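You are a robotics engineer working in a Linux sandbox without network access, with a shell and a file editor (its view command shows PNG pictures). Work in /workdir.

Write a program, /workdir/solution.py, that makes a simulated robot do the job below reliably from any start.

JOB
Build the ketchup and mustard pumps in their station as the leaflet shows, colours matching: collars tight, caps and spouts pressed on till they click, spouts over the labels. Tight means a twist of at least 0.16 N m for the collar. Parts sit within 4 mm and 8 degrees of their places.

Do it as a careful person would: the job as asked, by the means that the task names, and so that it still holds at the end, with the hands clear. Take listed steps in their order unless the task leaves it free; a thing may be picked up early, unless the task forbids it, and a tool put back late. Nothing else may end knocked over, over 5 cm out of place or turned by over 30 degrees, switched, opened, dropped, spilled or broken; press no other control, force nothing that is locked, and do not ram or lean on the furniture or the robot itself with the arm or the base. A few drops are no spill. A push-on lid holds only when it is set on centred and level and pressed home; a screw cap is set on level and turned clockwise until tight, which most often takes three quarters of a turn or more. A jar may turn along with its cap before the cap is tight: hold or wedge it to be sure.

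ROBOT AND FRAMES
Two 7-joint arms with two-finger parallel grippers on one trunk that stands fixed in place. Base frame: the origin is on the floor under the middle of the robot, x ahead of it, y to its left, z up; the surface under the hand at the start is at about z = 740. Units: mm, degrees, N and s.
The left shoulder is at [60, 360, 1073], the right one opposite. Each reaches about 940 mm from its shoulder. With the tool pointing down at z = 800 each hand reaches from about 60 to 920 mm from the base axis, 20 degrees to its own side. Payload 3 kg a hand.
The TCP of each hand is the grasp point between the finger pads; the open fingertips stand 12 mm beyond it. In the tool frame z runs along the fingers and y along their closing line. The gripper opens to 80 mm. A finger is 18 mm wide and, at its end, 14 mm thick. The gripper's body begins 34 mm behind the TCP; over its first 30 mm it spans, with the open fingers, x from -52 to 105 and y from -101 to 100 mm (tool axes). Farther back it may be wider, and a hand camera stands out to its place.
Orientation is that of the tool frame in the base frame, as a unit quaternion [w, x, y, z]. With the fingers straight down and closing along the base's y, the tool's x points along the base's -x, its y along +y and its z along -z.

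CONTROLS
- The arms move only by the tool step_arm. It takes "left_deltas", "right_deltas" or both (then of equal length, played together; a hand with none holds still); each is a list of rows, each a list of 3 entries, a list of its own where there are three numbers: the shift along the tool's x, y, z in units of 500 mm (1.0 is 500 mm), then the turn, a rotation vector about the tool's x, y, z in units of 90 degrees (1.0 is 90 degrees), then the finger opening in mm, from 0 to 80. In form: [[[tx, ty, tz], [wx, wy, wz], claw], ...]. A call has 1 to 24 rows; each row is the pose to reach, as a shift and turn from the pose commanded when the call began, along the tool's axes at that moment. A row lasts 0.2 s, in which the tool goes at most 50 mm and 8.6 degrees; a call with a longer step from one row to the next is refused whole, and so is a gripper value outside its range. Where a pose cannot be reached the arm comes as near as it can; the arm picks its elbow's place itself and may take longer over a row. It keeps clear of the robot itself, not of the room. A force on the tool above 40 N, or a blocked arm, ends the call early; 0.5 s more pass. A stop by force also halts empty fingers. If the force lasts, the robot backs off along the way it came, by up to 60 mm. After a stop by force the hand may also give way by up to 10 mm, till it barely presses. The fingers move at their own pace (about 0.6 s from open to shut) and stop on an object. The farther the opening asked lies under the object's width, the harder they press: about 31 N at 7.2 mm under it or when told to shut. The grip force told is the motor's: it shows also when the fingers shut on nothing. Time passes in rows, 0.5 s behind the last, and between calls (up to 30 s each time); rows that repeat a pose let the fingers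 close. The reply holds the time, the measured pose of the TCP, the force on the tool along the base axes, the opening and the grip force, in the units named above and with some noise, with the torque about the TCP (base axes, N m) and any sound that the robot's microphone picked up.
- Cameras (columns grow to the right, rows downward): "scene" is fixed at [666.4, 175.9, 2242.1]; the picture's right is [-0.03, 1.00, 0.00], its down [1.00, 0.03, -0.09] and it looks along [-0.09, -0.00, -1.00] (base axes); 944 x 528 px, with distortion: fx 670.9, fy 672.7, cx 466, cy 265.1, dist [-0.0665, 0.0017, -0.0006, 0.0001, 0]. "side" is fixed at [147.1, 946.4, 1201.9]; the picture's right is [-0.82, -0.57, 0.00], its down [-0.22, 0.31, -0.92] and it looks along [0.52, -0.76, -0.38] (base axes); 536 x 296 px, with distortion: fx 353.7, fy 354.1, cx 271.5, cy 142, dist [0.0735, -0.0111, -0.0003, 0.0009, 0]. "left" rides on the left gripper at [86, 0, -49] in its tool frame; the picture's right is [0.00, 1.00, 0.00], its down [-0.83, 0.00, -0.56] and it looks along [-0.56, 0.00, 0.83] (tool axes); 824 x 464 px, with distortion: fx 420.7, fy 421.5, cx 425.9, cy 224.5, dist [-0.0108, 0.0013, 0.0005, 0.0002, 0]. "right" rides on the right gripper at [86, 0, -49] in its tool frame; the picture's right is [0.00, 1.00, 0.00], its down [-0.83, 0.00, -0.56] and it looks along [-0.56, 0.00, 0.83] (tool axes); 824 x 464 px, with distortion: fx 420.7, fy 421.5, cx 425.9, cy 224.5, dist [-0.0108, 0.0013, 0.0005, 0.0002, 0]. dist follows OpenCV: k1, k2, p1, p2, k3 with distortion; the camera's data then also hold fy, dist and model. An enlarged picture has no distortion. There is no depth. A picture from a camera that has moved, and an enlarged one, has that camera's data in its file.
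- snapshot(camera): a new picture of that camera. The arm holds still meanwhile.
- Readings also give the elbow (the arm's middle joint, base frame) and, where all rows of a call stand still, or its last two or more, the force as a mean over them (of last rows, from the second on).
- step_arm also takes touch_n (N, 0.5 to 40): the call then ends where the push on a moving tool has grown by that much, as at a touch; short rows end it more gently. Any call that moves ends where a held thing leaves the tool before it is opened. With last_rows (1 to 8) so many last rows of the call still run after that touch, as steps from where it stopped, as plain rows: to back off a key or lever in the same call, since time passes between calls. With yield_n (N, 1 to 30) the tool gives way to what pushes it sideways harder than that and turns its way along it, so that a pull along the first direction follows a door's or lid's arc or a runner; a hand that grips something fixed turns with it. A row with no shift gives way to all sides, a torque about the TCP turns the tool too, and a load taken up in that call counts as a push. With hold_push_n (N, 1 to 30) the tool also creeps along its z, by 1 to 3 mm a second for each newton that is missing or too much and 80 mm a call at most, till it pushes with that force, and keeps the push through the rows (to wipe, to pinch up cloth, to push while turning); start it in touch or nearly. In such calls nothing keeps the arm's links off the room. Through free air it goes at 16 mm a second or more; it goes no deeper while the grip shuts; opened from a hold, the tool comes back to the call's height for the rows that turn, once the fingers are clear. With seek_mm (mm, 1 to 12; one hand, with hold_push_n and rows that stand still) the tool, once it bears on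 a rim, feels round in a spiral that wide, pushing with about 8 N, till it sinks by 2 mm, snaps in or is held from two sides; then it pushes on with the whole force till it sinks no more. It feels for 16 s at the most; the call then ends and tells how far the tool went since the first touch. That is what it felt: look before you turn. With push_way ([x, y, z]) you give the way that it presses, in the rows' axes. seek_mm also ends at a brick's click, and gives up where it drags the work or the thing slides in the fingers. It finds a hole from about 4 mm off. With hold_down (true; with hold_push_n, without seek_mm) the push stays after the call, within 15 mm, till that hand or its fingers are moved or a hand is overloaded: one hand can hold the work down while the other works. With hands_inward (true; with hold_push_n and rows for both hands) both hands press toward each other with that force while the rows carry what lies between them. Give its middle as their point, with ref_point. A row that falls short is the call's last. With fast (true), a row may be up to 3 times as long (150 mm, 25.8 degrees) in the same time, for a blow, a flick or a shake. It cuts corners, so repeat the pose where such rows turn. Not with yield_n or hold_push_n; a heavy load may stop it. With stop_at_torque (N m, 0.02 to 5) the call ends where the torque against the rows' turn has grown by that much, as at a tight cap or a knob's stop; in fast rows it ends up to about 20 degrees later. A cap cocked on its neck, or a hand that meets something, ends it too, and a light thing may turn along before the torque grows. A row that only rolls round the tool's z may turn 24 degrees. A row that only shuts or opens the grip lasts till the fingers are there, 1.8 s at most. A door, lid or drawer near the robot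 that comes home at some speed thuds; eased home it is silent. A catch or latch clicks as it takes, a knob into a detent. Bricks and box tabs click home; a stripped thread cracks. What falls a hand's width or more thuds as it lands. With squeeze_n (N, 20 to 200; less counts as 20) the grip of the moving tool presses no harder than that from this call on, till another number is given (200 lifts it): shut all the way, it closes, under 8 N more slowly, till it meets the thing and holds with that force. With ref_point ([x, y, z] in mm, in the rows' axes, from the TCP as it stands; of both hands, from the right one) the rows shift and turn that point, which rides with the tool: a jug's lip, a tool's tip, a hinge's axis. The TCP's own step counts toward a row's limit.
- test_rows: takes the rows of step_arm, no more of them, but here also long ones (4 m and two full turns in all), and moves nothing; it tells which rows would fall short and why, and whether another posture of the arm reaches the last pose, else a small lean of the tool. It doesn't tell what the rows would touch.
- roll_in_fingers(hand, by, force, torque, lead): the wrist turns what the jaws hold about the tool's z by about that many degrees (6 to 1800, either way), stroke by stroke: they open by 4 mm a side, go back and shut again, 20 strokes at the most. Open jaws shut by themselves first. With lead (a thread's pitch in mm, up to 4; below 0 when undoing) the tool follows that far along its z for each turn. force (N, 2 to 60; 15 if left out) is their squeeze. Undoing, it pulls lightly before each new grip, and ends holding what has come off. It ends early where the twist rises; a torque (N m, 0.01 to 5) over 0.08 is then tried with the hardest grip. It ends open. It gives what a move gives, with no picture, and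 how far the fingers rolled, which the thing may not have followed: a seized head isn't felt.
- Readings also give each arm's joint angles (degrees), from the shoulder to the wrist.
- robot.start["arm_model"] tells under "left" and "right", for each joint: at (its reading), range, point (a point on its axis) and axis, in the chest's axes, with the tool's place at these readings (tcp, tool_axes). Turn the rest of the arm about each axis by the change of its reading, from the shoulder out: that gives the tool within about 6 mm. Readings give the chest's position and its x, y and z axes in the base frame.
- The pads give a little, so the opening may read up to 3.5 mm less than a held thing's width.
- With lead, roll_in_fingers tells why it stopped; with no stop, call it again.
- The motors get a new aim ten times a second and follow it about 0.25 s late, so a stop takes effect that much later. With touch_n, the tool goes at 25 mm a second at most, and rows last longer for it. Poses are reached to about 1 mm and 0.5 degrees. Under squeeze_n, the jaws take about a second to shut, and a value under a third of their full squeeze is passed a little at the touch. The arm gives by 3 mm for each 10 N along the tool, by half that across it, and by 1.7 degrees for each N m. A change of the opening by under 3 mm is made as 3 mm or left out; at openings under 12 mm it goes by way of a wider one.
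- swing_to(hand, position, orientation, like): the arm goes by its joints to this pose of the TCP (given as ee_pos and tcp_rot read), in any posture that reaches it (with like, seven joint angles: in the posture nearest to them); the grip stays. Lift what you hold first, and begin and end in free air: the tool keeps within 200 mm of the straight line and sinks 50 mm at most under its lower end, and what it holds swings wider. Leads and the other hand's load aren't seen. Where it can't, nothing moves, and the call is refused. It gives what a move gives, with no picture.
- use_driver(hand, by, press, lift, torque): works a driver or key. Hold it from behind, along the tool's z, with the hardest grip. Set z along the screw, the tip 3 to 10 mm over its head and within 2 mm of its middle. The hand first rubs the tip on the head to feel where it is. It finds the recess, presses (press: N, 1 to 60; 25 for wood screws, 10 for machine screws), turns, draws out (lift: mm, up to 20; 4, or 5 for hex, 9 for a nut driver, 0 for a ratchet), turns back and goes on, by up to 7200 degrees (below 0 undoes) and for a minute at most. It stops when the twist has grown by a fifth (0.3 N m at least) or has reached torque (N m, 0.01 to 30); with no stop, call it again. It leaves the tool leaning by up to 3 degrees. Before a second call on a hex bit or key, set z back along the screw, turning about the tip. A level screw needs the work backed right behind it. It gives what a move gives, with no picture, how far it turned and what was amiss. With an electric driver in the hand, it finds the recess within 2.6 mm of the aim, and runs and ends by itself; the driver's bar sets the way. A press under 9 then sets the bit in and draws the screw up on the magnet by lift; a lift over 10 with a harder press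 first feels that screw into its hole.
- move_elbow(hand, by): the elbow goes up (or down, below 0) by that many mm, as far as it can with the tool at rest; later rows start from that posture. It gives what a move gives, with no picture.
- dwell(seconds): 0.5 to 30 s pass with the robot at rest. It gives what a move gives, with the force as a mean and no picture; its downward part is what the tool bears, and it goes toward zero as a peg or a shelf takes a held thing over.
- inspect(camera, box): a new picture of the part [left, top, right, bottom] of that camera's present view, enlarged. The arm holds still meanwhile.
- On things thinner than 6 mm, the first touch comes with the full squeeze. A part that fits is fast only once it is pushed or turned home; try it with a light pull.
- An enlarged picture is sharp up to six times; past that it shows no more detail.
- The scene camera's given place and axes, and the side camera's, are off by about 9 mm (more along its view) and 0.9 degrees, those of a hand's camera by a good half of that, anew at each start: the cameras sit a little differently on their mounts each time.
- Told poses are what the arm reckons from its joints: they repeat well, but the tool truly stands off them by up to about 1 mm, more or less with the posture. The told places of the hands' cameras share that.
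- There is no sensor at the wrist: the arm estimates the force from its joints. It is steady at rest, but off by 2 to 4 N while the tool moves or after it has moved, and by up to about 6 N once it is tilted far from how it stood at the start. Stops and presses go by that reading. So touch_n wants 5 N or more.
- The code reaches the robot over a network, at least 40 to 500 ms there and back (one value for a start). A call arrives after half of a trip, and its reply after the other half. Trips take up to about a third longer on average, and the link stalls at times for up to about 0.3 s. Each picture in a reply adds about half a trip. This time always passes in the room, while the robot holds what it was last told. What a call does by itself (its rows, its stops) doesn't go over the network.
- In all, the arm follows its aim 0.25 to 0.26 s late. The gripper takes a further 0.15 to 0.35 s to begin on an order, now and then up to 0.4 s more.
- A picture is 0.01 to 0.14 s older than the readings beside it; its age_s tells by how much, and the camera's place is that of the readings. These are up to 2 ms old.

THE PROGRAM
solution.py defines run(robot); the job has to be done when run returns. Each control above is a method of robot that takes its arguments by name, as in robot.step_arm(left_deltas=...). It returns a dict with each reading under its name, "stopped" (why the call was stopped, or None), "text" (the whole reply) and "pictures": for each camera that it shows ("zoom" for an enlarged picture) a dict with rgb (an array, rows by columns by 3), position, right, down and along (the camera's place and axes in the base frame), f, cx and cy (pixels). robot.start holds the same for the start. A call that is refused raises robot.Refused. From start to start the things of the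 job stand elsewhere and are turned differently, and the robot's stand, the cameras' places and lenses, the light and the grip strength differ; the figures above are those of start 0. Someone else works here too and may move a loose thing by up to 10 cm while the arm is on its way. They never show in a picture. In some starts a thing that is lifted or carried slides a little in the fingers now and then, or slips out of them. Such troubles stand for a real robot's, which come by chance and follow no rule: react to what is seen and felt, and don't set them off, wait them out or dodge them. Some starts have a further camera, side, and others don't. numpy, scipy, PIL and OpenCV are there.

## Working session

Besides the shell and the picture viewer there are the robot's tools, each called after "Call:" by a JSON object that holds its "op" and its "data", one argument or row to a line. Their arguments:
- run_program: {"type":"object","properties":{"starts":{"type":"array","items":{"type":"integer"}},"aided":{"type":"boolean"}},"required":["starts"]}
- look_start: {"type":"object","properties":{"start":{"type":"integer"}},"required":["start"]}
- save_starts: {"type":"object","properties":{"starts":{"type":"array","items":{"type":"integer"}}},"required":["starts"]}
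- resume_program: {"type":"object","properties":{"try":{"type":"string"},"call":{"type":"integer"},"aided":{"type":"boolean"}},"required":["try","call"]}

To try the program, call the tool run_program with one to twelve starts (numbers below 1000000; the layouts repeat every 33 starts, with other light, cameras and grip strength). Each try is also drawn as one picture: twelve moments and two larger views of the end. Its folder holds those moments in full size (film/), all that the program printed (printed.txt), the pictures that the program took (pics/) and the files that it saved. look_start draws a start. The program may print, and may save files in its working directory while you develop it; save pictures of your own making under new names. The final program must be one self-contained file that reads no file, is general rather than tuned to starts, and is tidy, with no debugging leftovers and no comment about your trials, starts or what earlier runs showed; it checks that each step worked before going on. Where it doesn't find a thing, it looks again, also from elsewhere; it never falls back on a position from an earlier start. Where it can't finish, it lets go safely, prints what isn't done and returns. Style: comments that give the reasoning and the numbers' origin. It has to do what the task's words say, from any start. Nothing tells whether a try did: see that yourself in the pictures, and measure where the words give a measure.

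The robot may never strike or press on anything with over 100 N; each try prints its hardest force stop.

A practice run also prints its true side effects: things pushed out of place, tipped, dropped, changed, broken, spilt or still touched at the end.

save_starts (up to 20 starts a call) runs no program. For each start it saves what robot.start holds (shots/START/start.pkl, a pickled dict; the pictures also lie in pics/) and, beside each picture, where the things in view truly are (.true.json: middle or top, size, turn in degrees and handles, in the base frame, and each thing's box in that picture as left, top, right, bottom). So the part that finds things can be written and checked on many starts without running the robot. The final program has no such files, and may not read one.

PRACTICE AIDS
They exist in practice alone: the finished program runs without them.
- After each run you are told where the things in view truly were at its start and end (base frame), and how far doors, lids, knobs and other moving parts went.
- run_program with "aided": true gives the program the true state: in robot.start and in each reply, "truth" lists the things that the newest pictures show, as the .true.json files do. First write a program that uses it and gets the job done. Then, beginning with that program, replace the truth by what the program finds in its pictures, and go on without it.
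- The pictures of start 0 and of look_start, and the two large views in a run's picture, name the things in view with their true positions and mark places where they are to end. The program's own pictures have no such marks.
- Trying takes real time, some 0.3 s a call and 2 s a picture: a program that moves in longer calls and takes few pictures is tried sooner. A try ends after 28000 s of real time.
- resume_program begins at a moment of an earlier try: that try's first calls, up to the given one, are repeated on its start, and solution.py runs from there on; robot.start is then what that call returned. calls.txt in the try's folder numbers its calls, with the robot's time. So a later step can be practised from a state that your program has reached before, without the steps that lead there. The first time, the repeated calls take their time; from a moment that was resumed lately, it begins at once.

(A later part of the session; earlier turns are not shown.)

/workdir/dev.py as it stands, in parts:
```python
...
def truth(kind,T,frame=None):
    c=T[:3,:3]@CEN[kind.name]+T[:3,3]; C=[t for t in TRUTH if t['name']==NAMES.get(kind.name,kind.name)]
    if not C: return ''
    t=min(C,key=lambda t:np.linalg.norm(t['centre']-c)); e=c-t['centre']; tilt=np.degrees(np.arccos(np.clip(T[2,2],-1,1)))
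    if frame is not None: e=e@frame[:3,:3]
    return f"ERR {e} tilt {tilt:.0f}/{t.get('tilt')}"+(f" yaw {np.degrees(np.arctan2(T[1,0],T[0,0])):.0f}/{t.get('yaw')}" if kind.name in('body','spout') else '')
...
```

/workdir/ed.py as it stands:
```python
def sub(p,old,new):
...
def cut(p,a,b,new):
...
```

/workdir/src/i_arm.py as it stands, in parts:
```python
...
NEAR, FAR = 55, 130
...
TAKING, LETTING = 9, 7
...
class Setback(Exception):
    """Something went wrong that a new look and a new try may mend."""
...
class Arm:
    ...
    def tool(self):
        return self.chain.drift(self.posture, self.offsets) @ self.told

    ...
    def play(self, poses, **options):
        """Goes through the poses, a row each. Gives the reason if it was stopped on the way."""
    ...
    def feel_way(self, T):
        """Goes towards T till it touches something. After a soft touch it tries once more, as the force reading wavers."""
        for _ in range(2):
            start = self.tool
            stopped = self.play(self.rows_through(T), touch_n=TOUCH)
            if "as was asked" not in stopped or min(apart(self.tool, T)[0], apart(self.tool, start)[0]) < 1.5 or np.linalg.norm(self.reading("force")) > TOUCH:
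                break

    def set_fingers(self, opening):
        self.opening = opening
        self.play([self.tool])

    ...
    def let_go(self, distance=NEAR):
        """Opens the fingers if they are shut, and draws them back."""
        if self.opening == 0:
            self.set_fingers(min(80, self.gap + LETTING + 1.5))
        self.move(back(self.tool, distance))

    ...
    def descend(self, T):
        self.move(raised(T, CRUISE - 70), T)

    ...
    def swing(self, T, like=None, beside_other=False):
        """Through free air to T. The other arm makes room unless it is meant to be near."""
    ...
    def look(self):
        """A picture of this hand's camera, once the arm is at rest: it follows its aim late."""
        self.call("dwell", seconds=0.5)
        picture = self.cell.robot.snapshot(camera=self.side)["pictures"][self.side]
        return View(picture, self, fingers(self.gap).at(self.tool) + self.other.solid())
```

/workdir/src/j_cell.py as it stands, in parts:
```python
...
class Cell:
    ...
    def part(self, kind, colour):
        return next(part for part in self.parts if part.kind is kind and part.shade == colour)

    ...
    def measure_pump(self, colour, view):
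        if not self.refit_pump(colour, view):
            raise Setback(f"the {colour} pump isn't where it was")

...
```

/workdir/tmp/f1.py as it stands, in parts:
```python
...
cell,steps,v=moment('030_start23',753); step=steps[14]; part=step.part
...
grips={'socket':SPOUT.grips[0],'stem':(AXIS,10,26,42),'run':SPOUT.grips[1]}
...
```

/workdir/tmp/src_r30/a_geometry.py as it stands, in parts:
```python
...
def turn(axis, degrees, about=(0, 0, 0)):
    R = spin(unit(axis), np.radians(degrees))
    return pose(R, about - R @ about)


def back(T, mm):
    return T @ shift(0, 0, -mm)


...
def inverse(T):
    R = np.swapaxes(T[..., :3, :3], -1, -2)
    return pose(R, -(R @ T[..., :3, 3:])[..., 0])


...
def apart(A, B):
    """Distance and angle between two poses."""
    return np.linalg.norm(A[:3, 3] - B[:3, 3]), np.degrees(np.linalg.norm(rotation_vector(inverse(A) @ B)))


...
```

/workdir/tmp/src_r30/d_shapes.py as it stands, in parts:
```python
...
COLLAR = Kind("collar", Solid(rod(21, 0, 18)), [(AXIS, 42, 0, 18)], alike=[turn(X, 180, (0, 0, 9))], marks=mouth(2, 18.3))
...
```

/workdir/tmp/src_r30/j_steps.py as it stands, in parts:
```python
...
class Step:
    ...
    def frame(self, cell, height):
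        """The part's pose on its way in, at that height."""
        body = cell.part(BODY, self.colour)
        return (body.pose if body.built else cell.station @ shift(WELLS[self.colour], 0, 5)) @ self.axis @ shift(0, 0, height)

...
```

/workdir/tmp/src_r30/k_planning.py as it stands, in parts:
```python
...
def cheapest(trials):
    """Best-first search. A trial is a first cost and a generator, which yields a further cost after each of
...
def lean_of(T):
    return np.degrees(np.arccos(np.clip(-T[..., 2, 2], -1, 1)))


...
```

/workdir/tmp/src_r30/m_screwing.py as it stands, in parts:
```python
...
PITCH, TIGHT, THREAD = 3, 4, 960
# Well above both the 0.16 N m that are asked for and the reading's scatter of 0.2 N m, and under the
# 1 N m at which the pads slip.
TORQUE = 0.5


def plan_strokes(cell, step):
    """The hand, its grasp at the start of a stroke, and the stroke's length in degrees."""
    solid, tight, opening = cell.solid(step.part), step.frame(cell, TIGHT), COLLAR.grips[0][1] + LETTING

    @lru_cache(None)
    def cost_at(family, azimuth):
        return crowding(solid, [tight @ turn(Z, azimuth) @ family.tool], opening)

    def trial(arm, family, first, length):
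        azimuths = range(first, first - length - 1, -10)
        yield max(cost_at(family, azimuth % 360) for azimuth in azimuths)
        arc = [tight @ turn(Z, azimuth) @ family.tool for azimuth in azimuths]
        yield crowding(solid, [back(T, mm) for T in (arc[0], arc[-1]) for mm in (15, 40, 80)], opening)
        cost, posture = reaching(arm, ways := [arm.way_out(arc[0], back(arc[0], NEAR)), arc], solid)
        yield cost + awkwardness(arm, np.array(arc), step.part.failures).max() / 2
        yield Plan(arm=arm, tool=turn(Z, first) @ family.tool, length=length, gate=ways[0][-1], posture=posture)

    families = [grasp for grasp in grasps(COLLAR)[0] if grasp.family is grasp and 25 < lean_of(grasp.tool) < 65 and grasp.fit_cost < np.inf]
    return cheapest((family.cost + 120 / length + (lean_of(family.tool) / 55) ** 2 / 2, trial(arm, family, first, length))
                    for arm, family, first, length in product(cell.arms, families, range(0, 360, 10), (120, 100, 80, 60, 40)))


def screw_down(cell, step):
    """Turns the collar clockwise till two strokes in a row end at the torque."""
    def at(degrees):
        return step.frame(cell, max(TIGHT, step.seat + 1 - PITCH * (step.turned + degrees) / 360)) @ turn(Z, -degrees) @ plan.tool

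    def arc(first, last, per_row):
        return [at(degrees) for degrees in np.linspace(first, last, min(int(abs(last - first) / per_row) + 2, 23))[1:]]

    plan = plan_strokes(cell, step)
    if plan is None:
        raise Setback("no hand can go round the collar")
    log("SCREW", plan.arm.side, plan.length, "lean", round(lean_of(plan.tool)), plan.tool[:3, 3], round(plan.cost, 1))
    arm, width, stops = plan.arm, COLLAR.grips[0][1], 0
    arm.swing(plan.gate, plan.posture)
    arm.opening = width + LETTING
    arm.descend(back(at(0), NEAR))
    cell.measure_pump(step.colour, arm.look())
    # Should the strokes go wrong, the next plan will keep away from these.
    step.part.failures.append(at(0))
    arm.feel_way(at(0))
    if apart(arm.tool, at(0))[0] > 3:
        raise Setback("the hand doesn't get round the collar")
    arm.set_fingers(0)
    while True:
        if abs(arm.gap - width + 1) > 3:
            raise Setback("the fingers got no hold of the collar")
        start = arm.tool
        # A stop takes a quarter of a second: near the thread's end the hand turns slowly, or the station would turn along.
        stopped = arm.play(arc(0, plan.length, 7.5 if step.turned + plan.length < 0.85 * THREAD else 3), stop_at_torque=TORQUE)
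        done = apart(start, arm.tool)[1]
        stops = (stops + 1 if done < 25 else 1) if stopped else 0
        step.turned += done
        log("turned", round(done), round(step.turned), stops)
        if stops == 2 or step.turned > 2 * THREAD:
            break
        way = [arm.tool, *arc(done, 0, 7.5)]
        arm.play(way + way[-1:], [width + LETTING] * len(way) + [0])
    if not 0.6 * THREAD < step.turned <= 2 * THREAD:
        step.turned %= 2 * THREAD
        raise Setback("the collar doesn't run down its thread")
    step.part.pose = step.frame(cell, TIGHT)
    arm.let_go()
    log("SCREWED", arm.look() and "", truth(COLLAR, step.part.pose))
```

```bash
cd /workdir && cat src/j_cell.py && cat tmp/scr.py
```

```text
# ----------------------------------------------------------------------------------------------
# The work cell: what is where, and the looks that find it out.
# ----------------------------------------------------------------------------------------------

# Tool poses for the left arm's survey (x, y, z, azimuth, lean, roll); the right arm's are their mirror images.
# The first three show the leaflet, whose print serves the calibration. The others were chosen so that each
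# spot of the table is seen from several sides, past the racks and the station.
SURVEY = [(690, 60, 1100, 0, -45, -45), (690, 60, 1100, 0, -30, 0), (690, 60, 1100, 0, -45, 45),
          (650, 110, 1050, 90, 0, 0), (450, 150, 1050, 0, 0, 0), (450, 350, 1050, 0, -15, 0), (450, 440, 1130, 0, 0, 0),
          (590, 440, 1050, -45, 0, 0), (660, 150, 1050, -90, -15, 0), (800, 440, 1090, -135, 0, 0),
          (800, 440, 1050, -180, 15, 0), (800, 150, 1130, -180, 15, 0), (660, 150, 1130, -180, 30, 0)]
# No hand gets down to the table farther ahead than this.
FARTHEST = 965


def aimed(place, azimuth, lean):
    """The leaning tool pose, at the height for swings, whose camera looks at the place."""
    camera = leaning((0, 0, CRUISE), azimuth, lean) @ CAMERA
    seen = camera[:3, 3] + camera[:3, 2] * (place[2] - camera[2, 3]) / camera[2, 2]
    return leaning(place - seen + CRUISE * Z, azimuth, lean)


class Part:
    def __init__(self, kind, shade):
        self.kind, self.shade, self.built, self.clicked = kind, shade, False, False
        # The place is the pose in the holder's tool frame, or in the base frame; None while the part is missing.
        self.place, self.holder, self.width, self.last_seen = None, None, 0, None
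        # What went wrong so far: tool poses, places where the part wasn't to be had, and mishaps in its present hold.
        self.failures, self.letdowns, self.fumbles = [], [], 0

    def __str__(self):
        return f"{self.shade} {self.kind.name}"

    @property
    def pose(self):
        return self.place if self.holder is None else self.holder.tool @ self.place

    @pose.setter
    def pose(self, T):
        self.place = T if self.holder is None else inverse(self.holder.tool) @ T

    @property
    def middle(self):
        return apply(self.pose, self.kind.middle)

    def letdowns_here(self):
        return sum(np.linalg.norm(place - self.middle) < 8 for place in self.letdowns)

    def lose(self):
        self.place, self.holder, self.last_seen = None, None, self.middle
        self.built, self.clicked, self.fumbles = False, False, 0


class Cell:
    def __init__(self, robot):
        self.robot, self.reading, self.sounds = robot, robot.start, ""
        self.arms = [Arm(self, side) for side in ("left", "right")]
        self.parts = [Part(kind, colour) for kind in (BODY, SPOUT, PLUNGER, COLLAR, CAP) for colour in COLOURS]
        self.parts += [Part(kind, "steel") for kind in [SPRING] * 2 + [BALL] * 4]
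        self.room, self.station, self.station_in_doubt = Solid(box((0, 2000), (-2000, 2000), (0, TABLE))), None, False
        self.tour_offsets = cycle([(0, 25, 0), (-50, -30, 0), (30, 60, 30)])
        # The corners of the part of the table that the hands reach.
        self.low = self.high = None

    def part(self, kind, colour):
        return next(part for part in self.parts if part.kind is kind and part.shade == colour)

    def solid(self, *without):
        """All that is known, but for the given parts."""
        solid = self.room if self.station is None else self.room + STATION.at(self.station)
        return sum((part.kind.solid.at(part.pose, part.shade) for part in self.parts if part.pose is not None and part not in without), solid)

    def move_built(self, motion, pump=None):
        """Moves what is built in at that pump's place, or else the station with all in it."""
        for part in self.parts:
            if part.built and (pump is None or np.linalg.norm(part.pose[:2, 3] - pump[:2]) < 60):
                part.pose = motion @ part.pose
        if pump is None:
            self.station = motion @ self.station

    def views_from(self, arm, poses):
        views = []
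        for T in poses:
            with suppress(Setback):
                arm.swing(T)
                views.append(arm.look())
        return views

    def tour(self):
        """Views of the whole table; each tour takes them from slightly other places."""
        offset = next(self.tour_offsets)
        return [view for arm in self.arms for view in self.views_from(
            arm, [leaning(np.add([x, arm.outward * y, z], offset), arm.outward * azimuth, lean) @ turn(Z, arm.outward * roll)
                  for x, y, z, azimuth, lean, roll in SURVEY])]

    def survey(self, views):
        """Calibrates with the views of a tour, and finds all things in them."""
        calibrate(self.arms, views)
        self.low, self.high, self.room = find_furniture(views, (350, -850), (1250, 900))
        self.high[0] = min(self.high[0], FARTHEST)
        self.station = find_station(views, self.low, self.high)
        if self.station is not None:
            self.identify(views, self.low, self.high)

    def identify(self, views, low, high):
        """Seeks the missing parts between these corners. Large kinds come first: they hide the small ones."""
        grid = Grid((*(low - 40), TABLE + 2), (*high, TABLE + (180 if any(part.built for part in self.parts) else 140)), 4)
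        for kinds in [BODY], [SPOUT, PLUNGER, COLLAR, CAP], [SPRING], [BALL]:
            for shade in *COLOURS, "steel":
                missing = [part for part in self.parts if part.pose is None and part.kind in kinds and part.shade == shade]
                if missing:
                    finds = (find_balls(len(missing), views, low, high, self.solid()) if BALL in kinds else
                             find_parts([part.kind for part in missing], shade, views, grid, self.solid()))
                    for kind, T, share in finds:
                        # A round part is spun till its x is level: so is then a grasp of azimuth 0 or 90.
                        T = T @ turn(Z, heading(T[2]) + 90) if kind.round else T
                        next(part for part in missing if part.kind is kind and part.pose is None).pose = rested(kind, T, 8)
                        log("found", shade, kind.name, T[:3, 3], T[:3, 2] * 100, round(share, 2), truth(kind, T))

    def doubt(self, part):
        """Takes a part off the map. A place that disappoints again and again holds something else."""
        part.letdowns.append(part.middle)
        if part.letdowns_here() == 4:
            self.room += part.kind.solid.at(part.pose)
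        part.lose()

    def confirm(self, part, view):
        """Checks in a close view that a part is still there, and corrects its place. One view can't tell the
        distance, least of all to a spring's blurred outline; what counts is the place between the fingers.
        Where the view tells nothing, the fingers will."""
        kind, known, doubt = part.kind, self.solid(part), 0.15 if part.kind is SPRING else 0.7
        points = outline(view, kind.shown.at(part.pose), 2)[0]
        if not len(points) or telling(view, points, part.shade, known).mean() < (0.9 if kind is BALL else 0.4):
            log("confirm", part, "hidden", truth(kind, part.pose, view.tool))
            return
        if kind is BALL:
            T, share = fit_ball(part.middle, [view], known, 6)
            T = shift(0.7 * (T[:3, 3] - part.middle)) @ part.pose
        else:
            T, share = fit(kind, part.shade, part.pose, [view], leeway((doubt, 2, doubt), 2 * doubt, view.tool), (6, 3, 2), known)
        log("confirm", part, T[:3, 3], round(share, 2), "moved", (apply(T, kind.middle) - part.middle) @ view.tool[:3, :3], truth(kind, T, view.tool))
        if share > (0.3 if part.shade == "steel" else 0.42):
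            part.pose = up(T, (part.middle - apply(T, kind.middle))[2])
        # If other views have found the part here again, they are right.
        elif not part.letdowns_here():
            self.doubt(part)
            raise Setback(f"the {part} isn't where it was")

    def refit_pump(self, colour, view):
        """Refits a pump's plate, which is level and at a known height. Tells whether it shows."""
        body = self.part(BODY, colour)
        T, share = fit(BODY, colour, body.pose, [view], leeway((10, 10, 0.4), (0.1, 0.1, 5)), (10, 6, 3, 2), self.solid(body))
        log("pump", colour, T[:3, 3], round(share, 2), "moved", T[:3, 3] - body.pose[:3, 3], round(apart(T, body.pose)[1], 1), truth(BODY, T))
        self.station_in_doubt = share < 0.5
        # A pump has some play in its well; beyond that it is the station that has moved.
        if not self.station_in_doubt:
            self.move_built(T @ inverse(body.pose), None if max(apart(T, body.pose)) > 2 else body.pose[:3, 3])
        return not self.station_in_doubt

    def measure_pump(self, colour, view):
        if not self.refit_pump(colour, view):
            raise Setback(f"the {colour} pump isn't where it was")

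    def views_round(self, place):
        """Views of a place from all sides that the nearest empty hand can get to."""
        arm = min(self.arms, key=lambda arm: (arm.load is not None, -arm.outward * place[1]))
        poses = []
        for azimuth in np.arange(75, -226, -60) * arm.outward:
            options = [aimed([*place[:2], TABLE], azimuth, lean) for lean in (0, 15, 30, 45, -15)]
            poses += [T for T in options if arm.postures(T, self.solid())][:1]
        return self.views_from(arm, poses)

    def view_down(self, arm, place):
        """A view from straight above a place: the camera looks 34 degrees aside of the fingers."""
        options = sorted((aimed(place, azimuth, 30) for azimuth in range(0, 360, 30)), key=lambda T: apart(T, arm.tool)[1])
        return self.views_from(arm, islice((T for T in options if arm.postures(T, self.solid())), 1))

    def surroundings(self, place, reach):
        """Views round a place and then of the whole table, each with the corners of what they show."""
        if place is not None:
            place = np.clip(place[:2], self.low, self.high)
            yield self.views_round(place), np.maximum(place - reach, self.low), np.minimum(place + reach, self.high)
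        yield self.tour(), self.low, self.high

    def search(self, part):
        """Looks for a missing part, first round the place where it was last."""
        place, part.last_seen = part.last_seen, None
        for views, low, high in self.surroundings(place, 200):
            self.identify(views, low, high)
            if part.pose is not None:
                break

    def search_station(self):
        for views, low, high in self.surroundings(self.station[:3, 3], 280):
            T = find_station(views, low, high, 0.12)
            if T is not None:
                # The labels may not show in these views, and nobody turns the station round.
                T = min(T, T @ turn(Z, 180), key=lambda T: apart(T, self.station)[1])
                log("station", T[:3, 3], "moved", apart(T, self.station))
                self.move_built(T @ inverse(self.station))
                self.station_in_doubt = False
                return
        raise Setback("the station is nowhere to be seen")
import sys,re,glob; sys.path.insert(0,'/workdir')
import dev,numpy as np
for f in sorted(glob.glob(f'/workdir/runs/{sys.argv[1]}_start*')):
    L=open(f+'/log.txt').read().splitlines()
    if not any('SCREW' in l for l in L): continue
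    rec=dev.records(f); out=[]
    def col(k,side):
        r=rec[k][2]; p=np.array(r[side+'_ee_pos']); C=[t for t in r.get('truth',[]) if 'collar' in t['name']]
        return min(C,key=lambda t:np.linalg.norm(t['centre']-p)) if C else None
    for l in L:
        m=re.match(r'\[(\d+) .*SCREW (\w+) (\d+) lean (\d+) (\[.*?\])',l)
        if m: side=m[2]; out.append(f'\n  {m[2][0]} {m[3]} l{m[4]} {m[5]}:'); first=None
        m=re.match(r'\[(\d+) .*turned (\d+) (\d+) (\d)',l)
        if m:
            k=int(m[1]); a,b=col(k-1,side),col(k,side)
            if a and b:
                first=first or a; d=(a['yaw']-b['yaw']+60)%360-60
                if m[4]!='0' or abs(d-int(m[2]))>6: out.append(f"@{m[3]} hand {m[2]}/collar {d:.0f} z{b['centre'][2]:.0f} s{m[4]} gap{rec[k][2][side+'_finger_gap']} off{np.hypot(*(np.array(b['centre'])-first['centre'])[:2]):.0f};")
    print(f[-8:],'grip',rec[k][2][side+'_finger_force'],' '.join(out[:14]))
print(b)
```

```bash
cd /workdir && python tmp/scr.py 030 2>&1 | cut -c1-420 | head -60; cat ed.py
```

```text
0_start0 grip 28.2 
  l 80 l45 [-1.1  0.9 18.2]: @1101 hand 57/collar 39 z853 s1 gap40.2 off1; @1105 hand 4/collar -1 z853 s2 gap40.9 off1; 
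  l 80 l45 [-1.8  5.  14.3]: @1095 hand 54/collar 35 z853 s1 gap40.4 off1; @1117 hand 22/collar 1 z853 s2 gap40.1 off1;
_start12 grip 34.8 
  l 80 l30 [ 5.5 -6.5 12.7]: @1064 hand 20/collar 18 z853 s1 gap40.0 off1; @1084 hand 20/collar -1 z853 s2 gap40.0 off0; 
  r 80 l30 [ 5.5 -6.5 12.7]: @1028 hand 66/collar 66 z858 s1 gap40.3 off3; @1158 hand 50/collar 50 z858 s1 gap40.0 off2; @1279 hand 40/collar 40 z856 s1 gap41.1 off3; @1759 hand 80/collar 76 z853 s1 gap40.3 off3; @1782 hand 23/collar 0 z853 s2 gap40.3 off3;
0_start2 grip 43.4 
  r 60 l45 [-1.4  2.4 18.3]: @1071 hand 53/collar 46 z853 s1 gap39.5 off1; @1076 hand 5/collar 1 z853 s2 gap40.6 off1; 
  l 80 l45 [-0.7  1.2 18.2]: @1078 hand 35/collar 28 z853 s1 gap40.2 off0; @1083 hand 5/collar 0 z853 s2 gap39.9 off1;
_start23 grip 29.3 
  r 40 l45 [-0.5  1.3 18.2]: @1084 hand 36/collar 31 z853 s1 gap40.0 off1; @1091 hand 7/collar 0 z853 s2 gap40.1 off0; 
  r 80 l45 [-0.7  1.2 18.2]: @1061 hand 21/collar 21 z853 s1 gap41.0 off0; @1079 hand 18/collar 6 z853 s2 gap40.3 off1;
0_start5 grip 30.6 
  r 80 l45 [-1.1  0.9 18.2]: @1094 hand 50/collar 37 z853 s1 gap40.5 off0; @1099 hand 5/collar -2 z853 s2 gap40.7 off1; 
  r 60 l45 [-0.7  1.2 18.2]: @1077 hand 57/collar 56 z853 s1 gap40.5 off1; @1097 hand 20/collar -2 z853 s2 gap40.0 off1;
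0_start7 grip 26.1 
  l 80 l30 [ 5.5 -6.5 12.7]: @1122 hand 78/collar 40 z853 s1 gap37.0 off11; 
  l 40 l45 [ 1.  -2.7 18.3]: @1144 hand 21/collar 1 z853 s1 gap40.5 off1; @1184 hand 40/collar 1 z853 s0 gap40.7 off1; @1206 hand 22/collar -1 z853 s1 gap40.7 off0; @1246 hand 40/collar 2 z853 s0 gap40.7 off1; @1264 hand 18/collar 1 z853 s1 gap40.3 off1; @1287 hand 22/collar 1 z853 s2 gap40.5 off1; 
  r 80 l30 [ 5.5 -6.5 12.7]: @1086 hand 40/collar 35 z854 s1 gap40.5 off1; @1096 hand 10/collar 0 z853 s2 gap40.5 off1;
0_start9 grip 38.1 
  l 120 l30 [-7.4  4.3 12.7]: @1159 hand 83/collar 83 z858 s1 gap40.3 off6; 
  l 80 l30 [-1.5  8.4 12.7]: @501 hand 23/collar 12 z853 s1 gap40.2 off1; @504 hand 3/collar -3 z853 s2 gap40.5 off1; 
  l 80 l30 [ 5.5 -6.5 12.7]: @509 hand 5/collar -2 z853 s1 gap40.8 off1; @525 hand 16/collar 2 z853 s2 gap40.6 off1; 
  l 80 l30 [ 5.5 -6.5 12.7]: @528 hand 3/collar -4 z853 s1 gap40.6 off0; @536 hand 8/collar -1 z853 s2 gap40.8 off0; 
  r 40 l45 [ 1.  -2.7 18.3]: @576 hand 40/collar 6 z853 s1 gap0.0 off4; @588 hand 12/collar 0 z853 s2 gap39.7 off3;
{'name': 'collar', 'centre': [678.0, 42.0, 853.0], 'size': [42.0, 42.0, 18.0], 'yaw': -40.0, 'tilt': 0, 'foot_top_z': [844.0, 862.0]}
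def sub(p,old,new):
    p='src/'+p.replace('.py','')+'.py'; t=open(p).read(); assert t.count(old)==1,(p,old,t.count(old)); open(p,'w').write(t.replace(old,new))
def cut(p,a,b,new):
    p='src/'+p.replace('.py','')+'.py'; t=open(p).read(); i=t.index(a); j=t.index(b,i) if b else len(t); open(p,'w').write(t[:i]+new+t[j:])
```

```bash
cd /workdir && python - <<'E'
from ed import *
cut('m_screwing','# Well above both','def plan_strokes','''# Well above both the 0.16 N m that are asked for and the reading's scatter of 0.2 N m, and under the
# 0.5 N m at which the pads of a weak grip slip.
TORQUE = 0.4


''')
sub('m_screwing','''    return cheapest((family.cost + 120 / length''','''    # Off the pads' middle, the leaning grip works its way off the collar: so the grasp's own cost counts threefold.
    return cheapest((3 * family.cost + 120 / length''')
cut('m_screwing','def screw_down',None,'''def screw_down(cell, step):
    """Turns the collar clockwise till two strokes in a row end at the torque. Long past the thread's end it is
    tight even without that: the pads have then been slipping round it."""
    def at(degrees):
        return step.frame(cell, max(TIGHT, step.seat + 1 - PITCH * (step.turned + degrees) / 360)) @ turn(Z, -degrees) @ plan.tool

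    def arc(first, last, per_row):
        return [at(degrees) for degrees in np.linspace(first, last, min(int(abs(last - first) / per_row) + 2, 23))[1:]]

    plan = plan_strokes(cell, step)
    if plan is None:
        raise Setback("no hand can go round the collar")
    log("SCREW", plan.arm.side, plan.length, "lean", round(lean_of(plan.tool)), plan.tool[:3, 3], round(plan.cost, 1))
    arm, width, stops = plan.arm, COLLAR.grips[0][1], 0
    arm.swing(plan.gate, plan.posture)
    arm.opening = width + LETTING
    arm.descend(back(at(0), NEAR))
    cell.measure_pump(step.colour, arm.look())
    # Should the strokes go wrong, the next plan will keep away from these.
    step.part.failures.append(at(0))
    arm.feel_way(at(0))
    if apart(arm.tool, at(0))[0] > 3:
        raise Setback("the hand doesn't get round the collar")
    while stops < 2 and step.turned < 2.5 * THREAD:
        arm.set_fingers(0)
        if abs(arm.gap - width + 1) > 3:
            raise Setback("the fingers got no hold of the collar")
        # The grip draws the tool a little aside of the commanded pose, from which the rows count.
        start, aside = arm.tool, arm.tool @ inverse(at(0))
        # A stop takes a quarter of a second: near the thread's end the hand turns slowly, or the station would turn along.
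        stroke = arc(0, plan.length, 7.5 if step.turned + plan.length < THREAD else 3)
        stopped = arm.play([aside @ T for T in stroke], stop_at_torque=TORQUE)
        done = apart(start, arm.tool)[1]
        stops = (stops + 1 if done < 25 else 1) if stopped else 0
        step.turned += done
        log("turned", round(done), round(step.turned), stops)
        arm.set_fingers(width + LETTING)
        arm.play(arc(done, 0, 7.5))
    arm.let_go()
    if step.turned < 0.9 * THREAD:
        raise Setback("the collar doesn't run down its thread")
    step.part.pose = step.frame(cell, TIGHT)
    log("SCREWED", arm.look() and "", truth(COLLAR, step.part.pose))
''')
E
cat tmp/f1.py; cat t_plan.py
```

```text
import sys; sys.path.insert(0,'.')
from sv import *
cell,steps,v=moment('030_start23',753); step=steps[14]; part=step.part
goal=step.frame(cell,step.seat); solid=cell.solid(part); print(goal[:3,3],heading(goal[:3,0]))
grips={'socket':SPOUT.grips[0],'stem':(AXIS,10,26,42),'run':SPOUT.grips[1]}
for name,grip in grips.items():
    res=[]
    for h in {'socket':[10,14,17],'stem':[30,34,38,41],'run':[0,2.5,5,8,11]}[name]:
        for az in range(0,360,5):
            for lean in range(-180,180,5):
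                if name!='run' and (abs(lean)>40 or az%180 not in range(60,121)): continue
                if name=='run' and (az%180 not in range(45,136) and 0): continue
                for x,z in (0,0),(0,4),(0,7.5),(-5.5,7.5),(5.5,7.5):
                    T=goal@grip[0]@leaning((0,0,h),az,lean)@shift(-x,0,-z)
                    if lean_of(T)>45: break
                    for a in cell.arms:
                        o=a.chain.overreach(T)
                        if o<-3 and clearance(solid,T,grip[1]+7)>0.8 and clearance(SPOUT.solid.at(goal),T,grip[1]+3)>0.3: res.append((h,int(lean_of(T)),az,lean,x,z,a.side,int(o)))
    print(name,len(res),[sorted(r for r in res if r[0]==h)[:2] for h in sorted({r[0] for r in res})])
from sv import *
st=dev.records(folder(0))[0][2]
def world(s):
    cell=Cell(SimpleNamespace(start=st)); room,cell.station,P,cell.low,cell.high=pickle.load(open(f'tmp/world{s}.pkl','rb')); cell.room=Solid(*room)
    for p,T in zip(cell.parts,P): p.pose=None if T is None else rested(p.kind,T@turn(Z,heading(T[2])+90) if p.kind.round else T,8)
    return cell
def fake_down(cell,part,plan):
    T0=part.pose; part.holder,part.place,part.width=plan.arm,inverse(plan.grasp.tool),plan.grasp.width
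    d=setting_down(cell,part); part.holder=None
    if d is None: part.place=T0; return ' NOROOM'
    part.failures.append(d.tool)
    T=d.tool@inverse(plan.grasp.tool)
    if part.kind is BODY and T0[2,2]>.9: T=T@turn(X,56,(0,0,-40))
    else: T=shift(T[:3,3]-T0[:3,3])@turn(Z,heading(d.tool[:3,1])-heading((T0@plan.grasp.tool)[:3,1]),T0[:3,3])@T0
    floor=RACK_TOP if cell.room.distances(d.tool[None,:3,3]*[1,1,0]+744*Z)[0]<0 else TABLE
    part.place=up(T,floor-apply(T,part.kind.skin)[:,2].min()); return f'>down{d.tool[:2,3].round()}c{d.cost:.1f}'
if __name__=='__main__':
  for s in map(int,sys.argv[1:]):
    cell=world(s); t=time.time(); hem=hemmed_in(cell); out=[f'hem {[str(p) for p in hem]} t{time.time()-t:.0f}']
    for step in leaflet_steps():
        for part in list(hem):
            if not part.built and (plan:=picking(cell,part)): hem.remove(part); out.append(f'CLEAR {part} before {step.name} {plan.arm.side[0]}{"!"*(plan.least<0)}'+fake_down(cell,part,plan))
        part=step.part=choose_part(cell,step); t=time.time(); txt=part.kind.name[:3]; odd=False
        for _ in range(3):
            P=Planner(cell,step); plan=picking(cell,part,P.onward_costs)
            if plan is None: txt+=f' NONE{part.pose[:3,3].round()}'; odd=True; break
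            a,g=plan.arm,plan.grasp; pl=P.placing(a,g); txt+=f' {a.side[0]}{lean_of(part.pose@g.tool):.0f}'+'!'*(plan.least<0)+'t'*(part.kind is SPOUT and g.width==10)
            if not pl and (m:=P.meeting(a,g)): txt+='>H'; pl=P.placing(a.other,m.grasp)
            odd|=plan.least<0 or plan.cost>2.5 and not (part.kind in(SPOUT,SPRING) and 6<plan.cost<7)
            if pl: txt+=f'>{lean_of(pl.gate):.0f} c{plan.cost:.1f}'; break
            txt+=fake_down(cell,part,plan); odd=True
        else: txt+=' STUCK'
        if time.time()-t>8: txt+=f' t{time.time()-t:.0f}'; odd=True
        step.settle(cell); t=time.time()
        if step.kind is COLLAR:
            p=plan_strokes(cell,step); txt+=' screw NONE' if p is None else f' screw {p.arm.side[0]}{p.length}'; odd|=p is None or p.length<100
        if step.kind is SPOUT:
            p=picking(cell,part,Planner(cell,step).onward_costs); txt+=' press NONE' if p is None else f' press {p.arm.side[0]}{lean_of(p.grasp.tool):.0f} {p.grasp.tool[:3,3]}'; odd|=p is None or p.grasp.width<30
        if time.time()-t>8: txt+=f' t{time.time()-t:.0f}'; odd=True
        out+=[txt]*bool(odd)
    print(s,' | '.join(out),flush=True)
```

```bash
cd /workdir && grep -n "width\|grips\|grip\b" src/*.py | grep -v "^src/m_screw" | cut -c1-210; sed -n 1,40p src/a_geometry.py
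```

```text
src/d_shapes.py:32:    grips: the round places to grip it by, each as a frame on its axis, width, lowest and highest z.
src/d_shapes.py:37:    def __init__(self, name, shown, grips, steel=Solid(), spins=(0,), alike=(), marks=np.zeros((1, 3))):
src/d_shapes.py:38:        self.name, self.shown, self.steel, self.solid, self.grips = name, shown, steel, shown + steel, grips
src/g_finding.py:74:    def footprint(z, length, width, x, y):
src/g_finding.py:76:        drawing = frames(*(((-length / 2 - d, length / 2 + d), (-width / 2 - d, width / 2 + d), np.sign(d)) for d in (-40, -8, -2, 2, 8)))
src/i_arm.py:123:            # A held thing reads up to 3.5 mm under its width.
src/i_arm.py:125:            if part and (arm.gap < part.width - 5 or arm is self and "left the tool" in stopped):
src/j_cell.py:27:        self.place, self.holder, self.width, self.last_seen = None, None, 0, None
src/k_planning.py:61:    def __init__(self, kind, tool, width, cost=0.0, family=None):
src/k_planning.py:62:        self.kind, self.tool, self.width, self.cost, self.family = kind, tool, width, cost, family or self
src/k_planning.py:69:        if clearance(self.kind.solid, self.tool, self.width + 3) < 0.3:
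src/k_planning.py:71:        return crowding(self.kind.solid, (back(self.tool, mm) for mm in (0, 15, 35)), self.width + TAKING) / 2
src/k_planning.py:74:def grasp_across(kind, grip, azimuth, lean, height, x, z):
src/k_planning.py:76:    frame, width, low, high = grip
src/k_planning.py:83:    return Grasp(kind, frame @ tool, width, max(0, 1 - touching / 15) + np.hypot(x, z / 2).min() / 12 + lever / 150)
src/k_planning.py:90:    for grip in kind.grips:
src/k_planning.py:91:        frame, _, low, high = grip
src/k_planning.py:96:                    first = grasp_across(kind, grip, 0, lean, height, x, z)
src/k_planning.py:97:                    found += [first] + [Grasp(kind, T @ first.tool, first.width, first.cost, first if kind.round else None) for T in turns]
src/k_planning.py:108:    def shortage(numbers, grip, arm):
src/k_planning.py:109:        grasp = grasp_across(kind, grip, *numbers)
src/k_planning.py:110:        T, opening = part.pose @ grasp.tool, grasp.width + TAKING
src/k_planning.py:117:    for arm, grip in product(cell.arms, kind.grips):
src/k_planning.py:118:        bounds = [(-180, 180), (-180, 180), (grip[2] + 2.5, grip[3] - 2.499), (-6, 6), (0, 8)]
src/k_planning.py:119:        best = differential_evolution(shortage, bounds, args=(grip, arm), popsize=12, maxiter=50, tol=0, polish=False, seed=len(part.letdowns))
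src/k_planning.py:120:        found += [grasp_across(kind, grip, *numbers) for numbers in best.population]
src/k_planning.py:127:        opening = grasp.width + TAKING
src/k_planning.py:130:        yield np.inf if clearance(solid, T, grasp.width) < least else next(onward)
src/k_planning.py:160:        self.placings, self.widths = {}, [grip[1] for grip in self.kind.grips]
src/k_planning.py:163:            socket, tube = self.widths
src/k_planning.py:164:            self.widths = [socket]
src/k_planning.py:166:                self.placings, self.widths = {}, [tube]
src/k_planning.py:181:        if grasp.width not in self.widths:
src/k_planning.py:188:            T, opening, fall = self.goal @ tool, grasp.width + LETTING, self.step.entry + HOVER - self.step.release
src/k_planning.py:215:            return any(clearance(self.solid, self.goal @ tool, family.width + LETTING) > 0.8 for tool in self.choices(family)[::2]) and family.fit_cost < np.inf
src/k_planning.py:222:            yield crowding(hand, [grasp.tool], grasp.width - 1)
src/k_planning.py:223:            yield crowding(hand, (back(grasp.tool, mm) for mm in (0, 15, 35, 70)), grasp.width + TAKING)
src/k_planning.py:225:            yield crowding((HAND + fingers(grasp.width)).at(grasp.tool), (back(held.tool, mm) for mm in (15, 35, 70)), held.width + LETTING)
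src/k_planning.py:232:        hand = (HAND + fingers(held.width) + fingers(held.width + LETTING)).at(held.tool)
src/k_planning.py:264:        yield crowding(solid, [up(T, mm) for mm in (6, 40, 80)], part.width + LETTING) + awkwardness(arm, T, part.failures)
src/l_handling.py:30:    cell, arm.opening = arm.cell, grasp.width + TAKING
src/l_handling.py:44:    if arm.opening or not -3.5 < arm.gap - grasp.width < 2:
src/l_handling.py:52:    part.holder, part.place, part.width = arm, shift(offset) @ inverse(grasp.tool), grasp.width
src/l_handling.py:60:    log("PICK", part, plan.arm.side, "cost", round(plan.cost, 1), "lean", round(lean_of(part.pose @ plan.grasp.tool)), "rel", round(lean_of(plan.grasp.tool)), plan.grasp.tool[:3, 3], plan.g
src/l_handling.py:196:            planner, held = Planner(cell, step), Grasp(part.kind, inverse(part.place), part.width)
import heapq
import re
from contextlib import suppress
from functools import cached_property, lru_cache
from itertools import cycle, islice, product
from types import SimpleNamespace

import cv2
import numpy as np
from scipy.ndimage import gaussian_filter, map_coordinates
from scipy.optimize import differential_evolution, least_squares, minimize
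from scipy.spatial.transform import Rotation

# ----------------------------------------------------------------------------------------------
# Geometry. A pose is a 4 x 4 matrix in mm; angles are degrees unless a name says otherwise.
# ----------------------------------------------------------------------------------------------

X, Y, Z = np.eye(3)


def unit(v):
    v = np.asarray(v, float)
    return v / np.maximum(np.linalg.norm(v, axis=-1, keepdims=True), 1e-12)


def pose(rotation=np.eye(3), position=(0, 0, 0)):
    T = np.zeros(np.broadcast_shapes(np.shape(rotation)[:-2], np.shape(position)[:-1]) + (4, 4))
    T[..., :3, :3], T[..., :3, 3], T[..., 3, 3] = rotation, position, 1
    return T


def shift(*offset):
    return pose(position=offset if len(offset) == 3 else offset[0])


def spin(axis, radians):
    """Rotation matrices about one unit axis (Rodrigues' formula)."""
    K = np.array([[0, -axis[2], axis[1]], [axis[2], 0, -axis[0]], [-axis[1], axis[0], 0]])
    radians = np.asarray(radians, float)[..., None, None]
    return np.eye(3) + np.sin(radians) * K + (1 - np.cos(radians)) * (K @ K)
```

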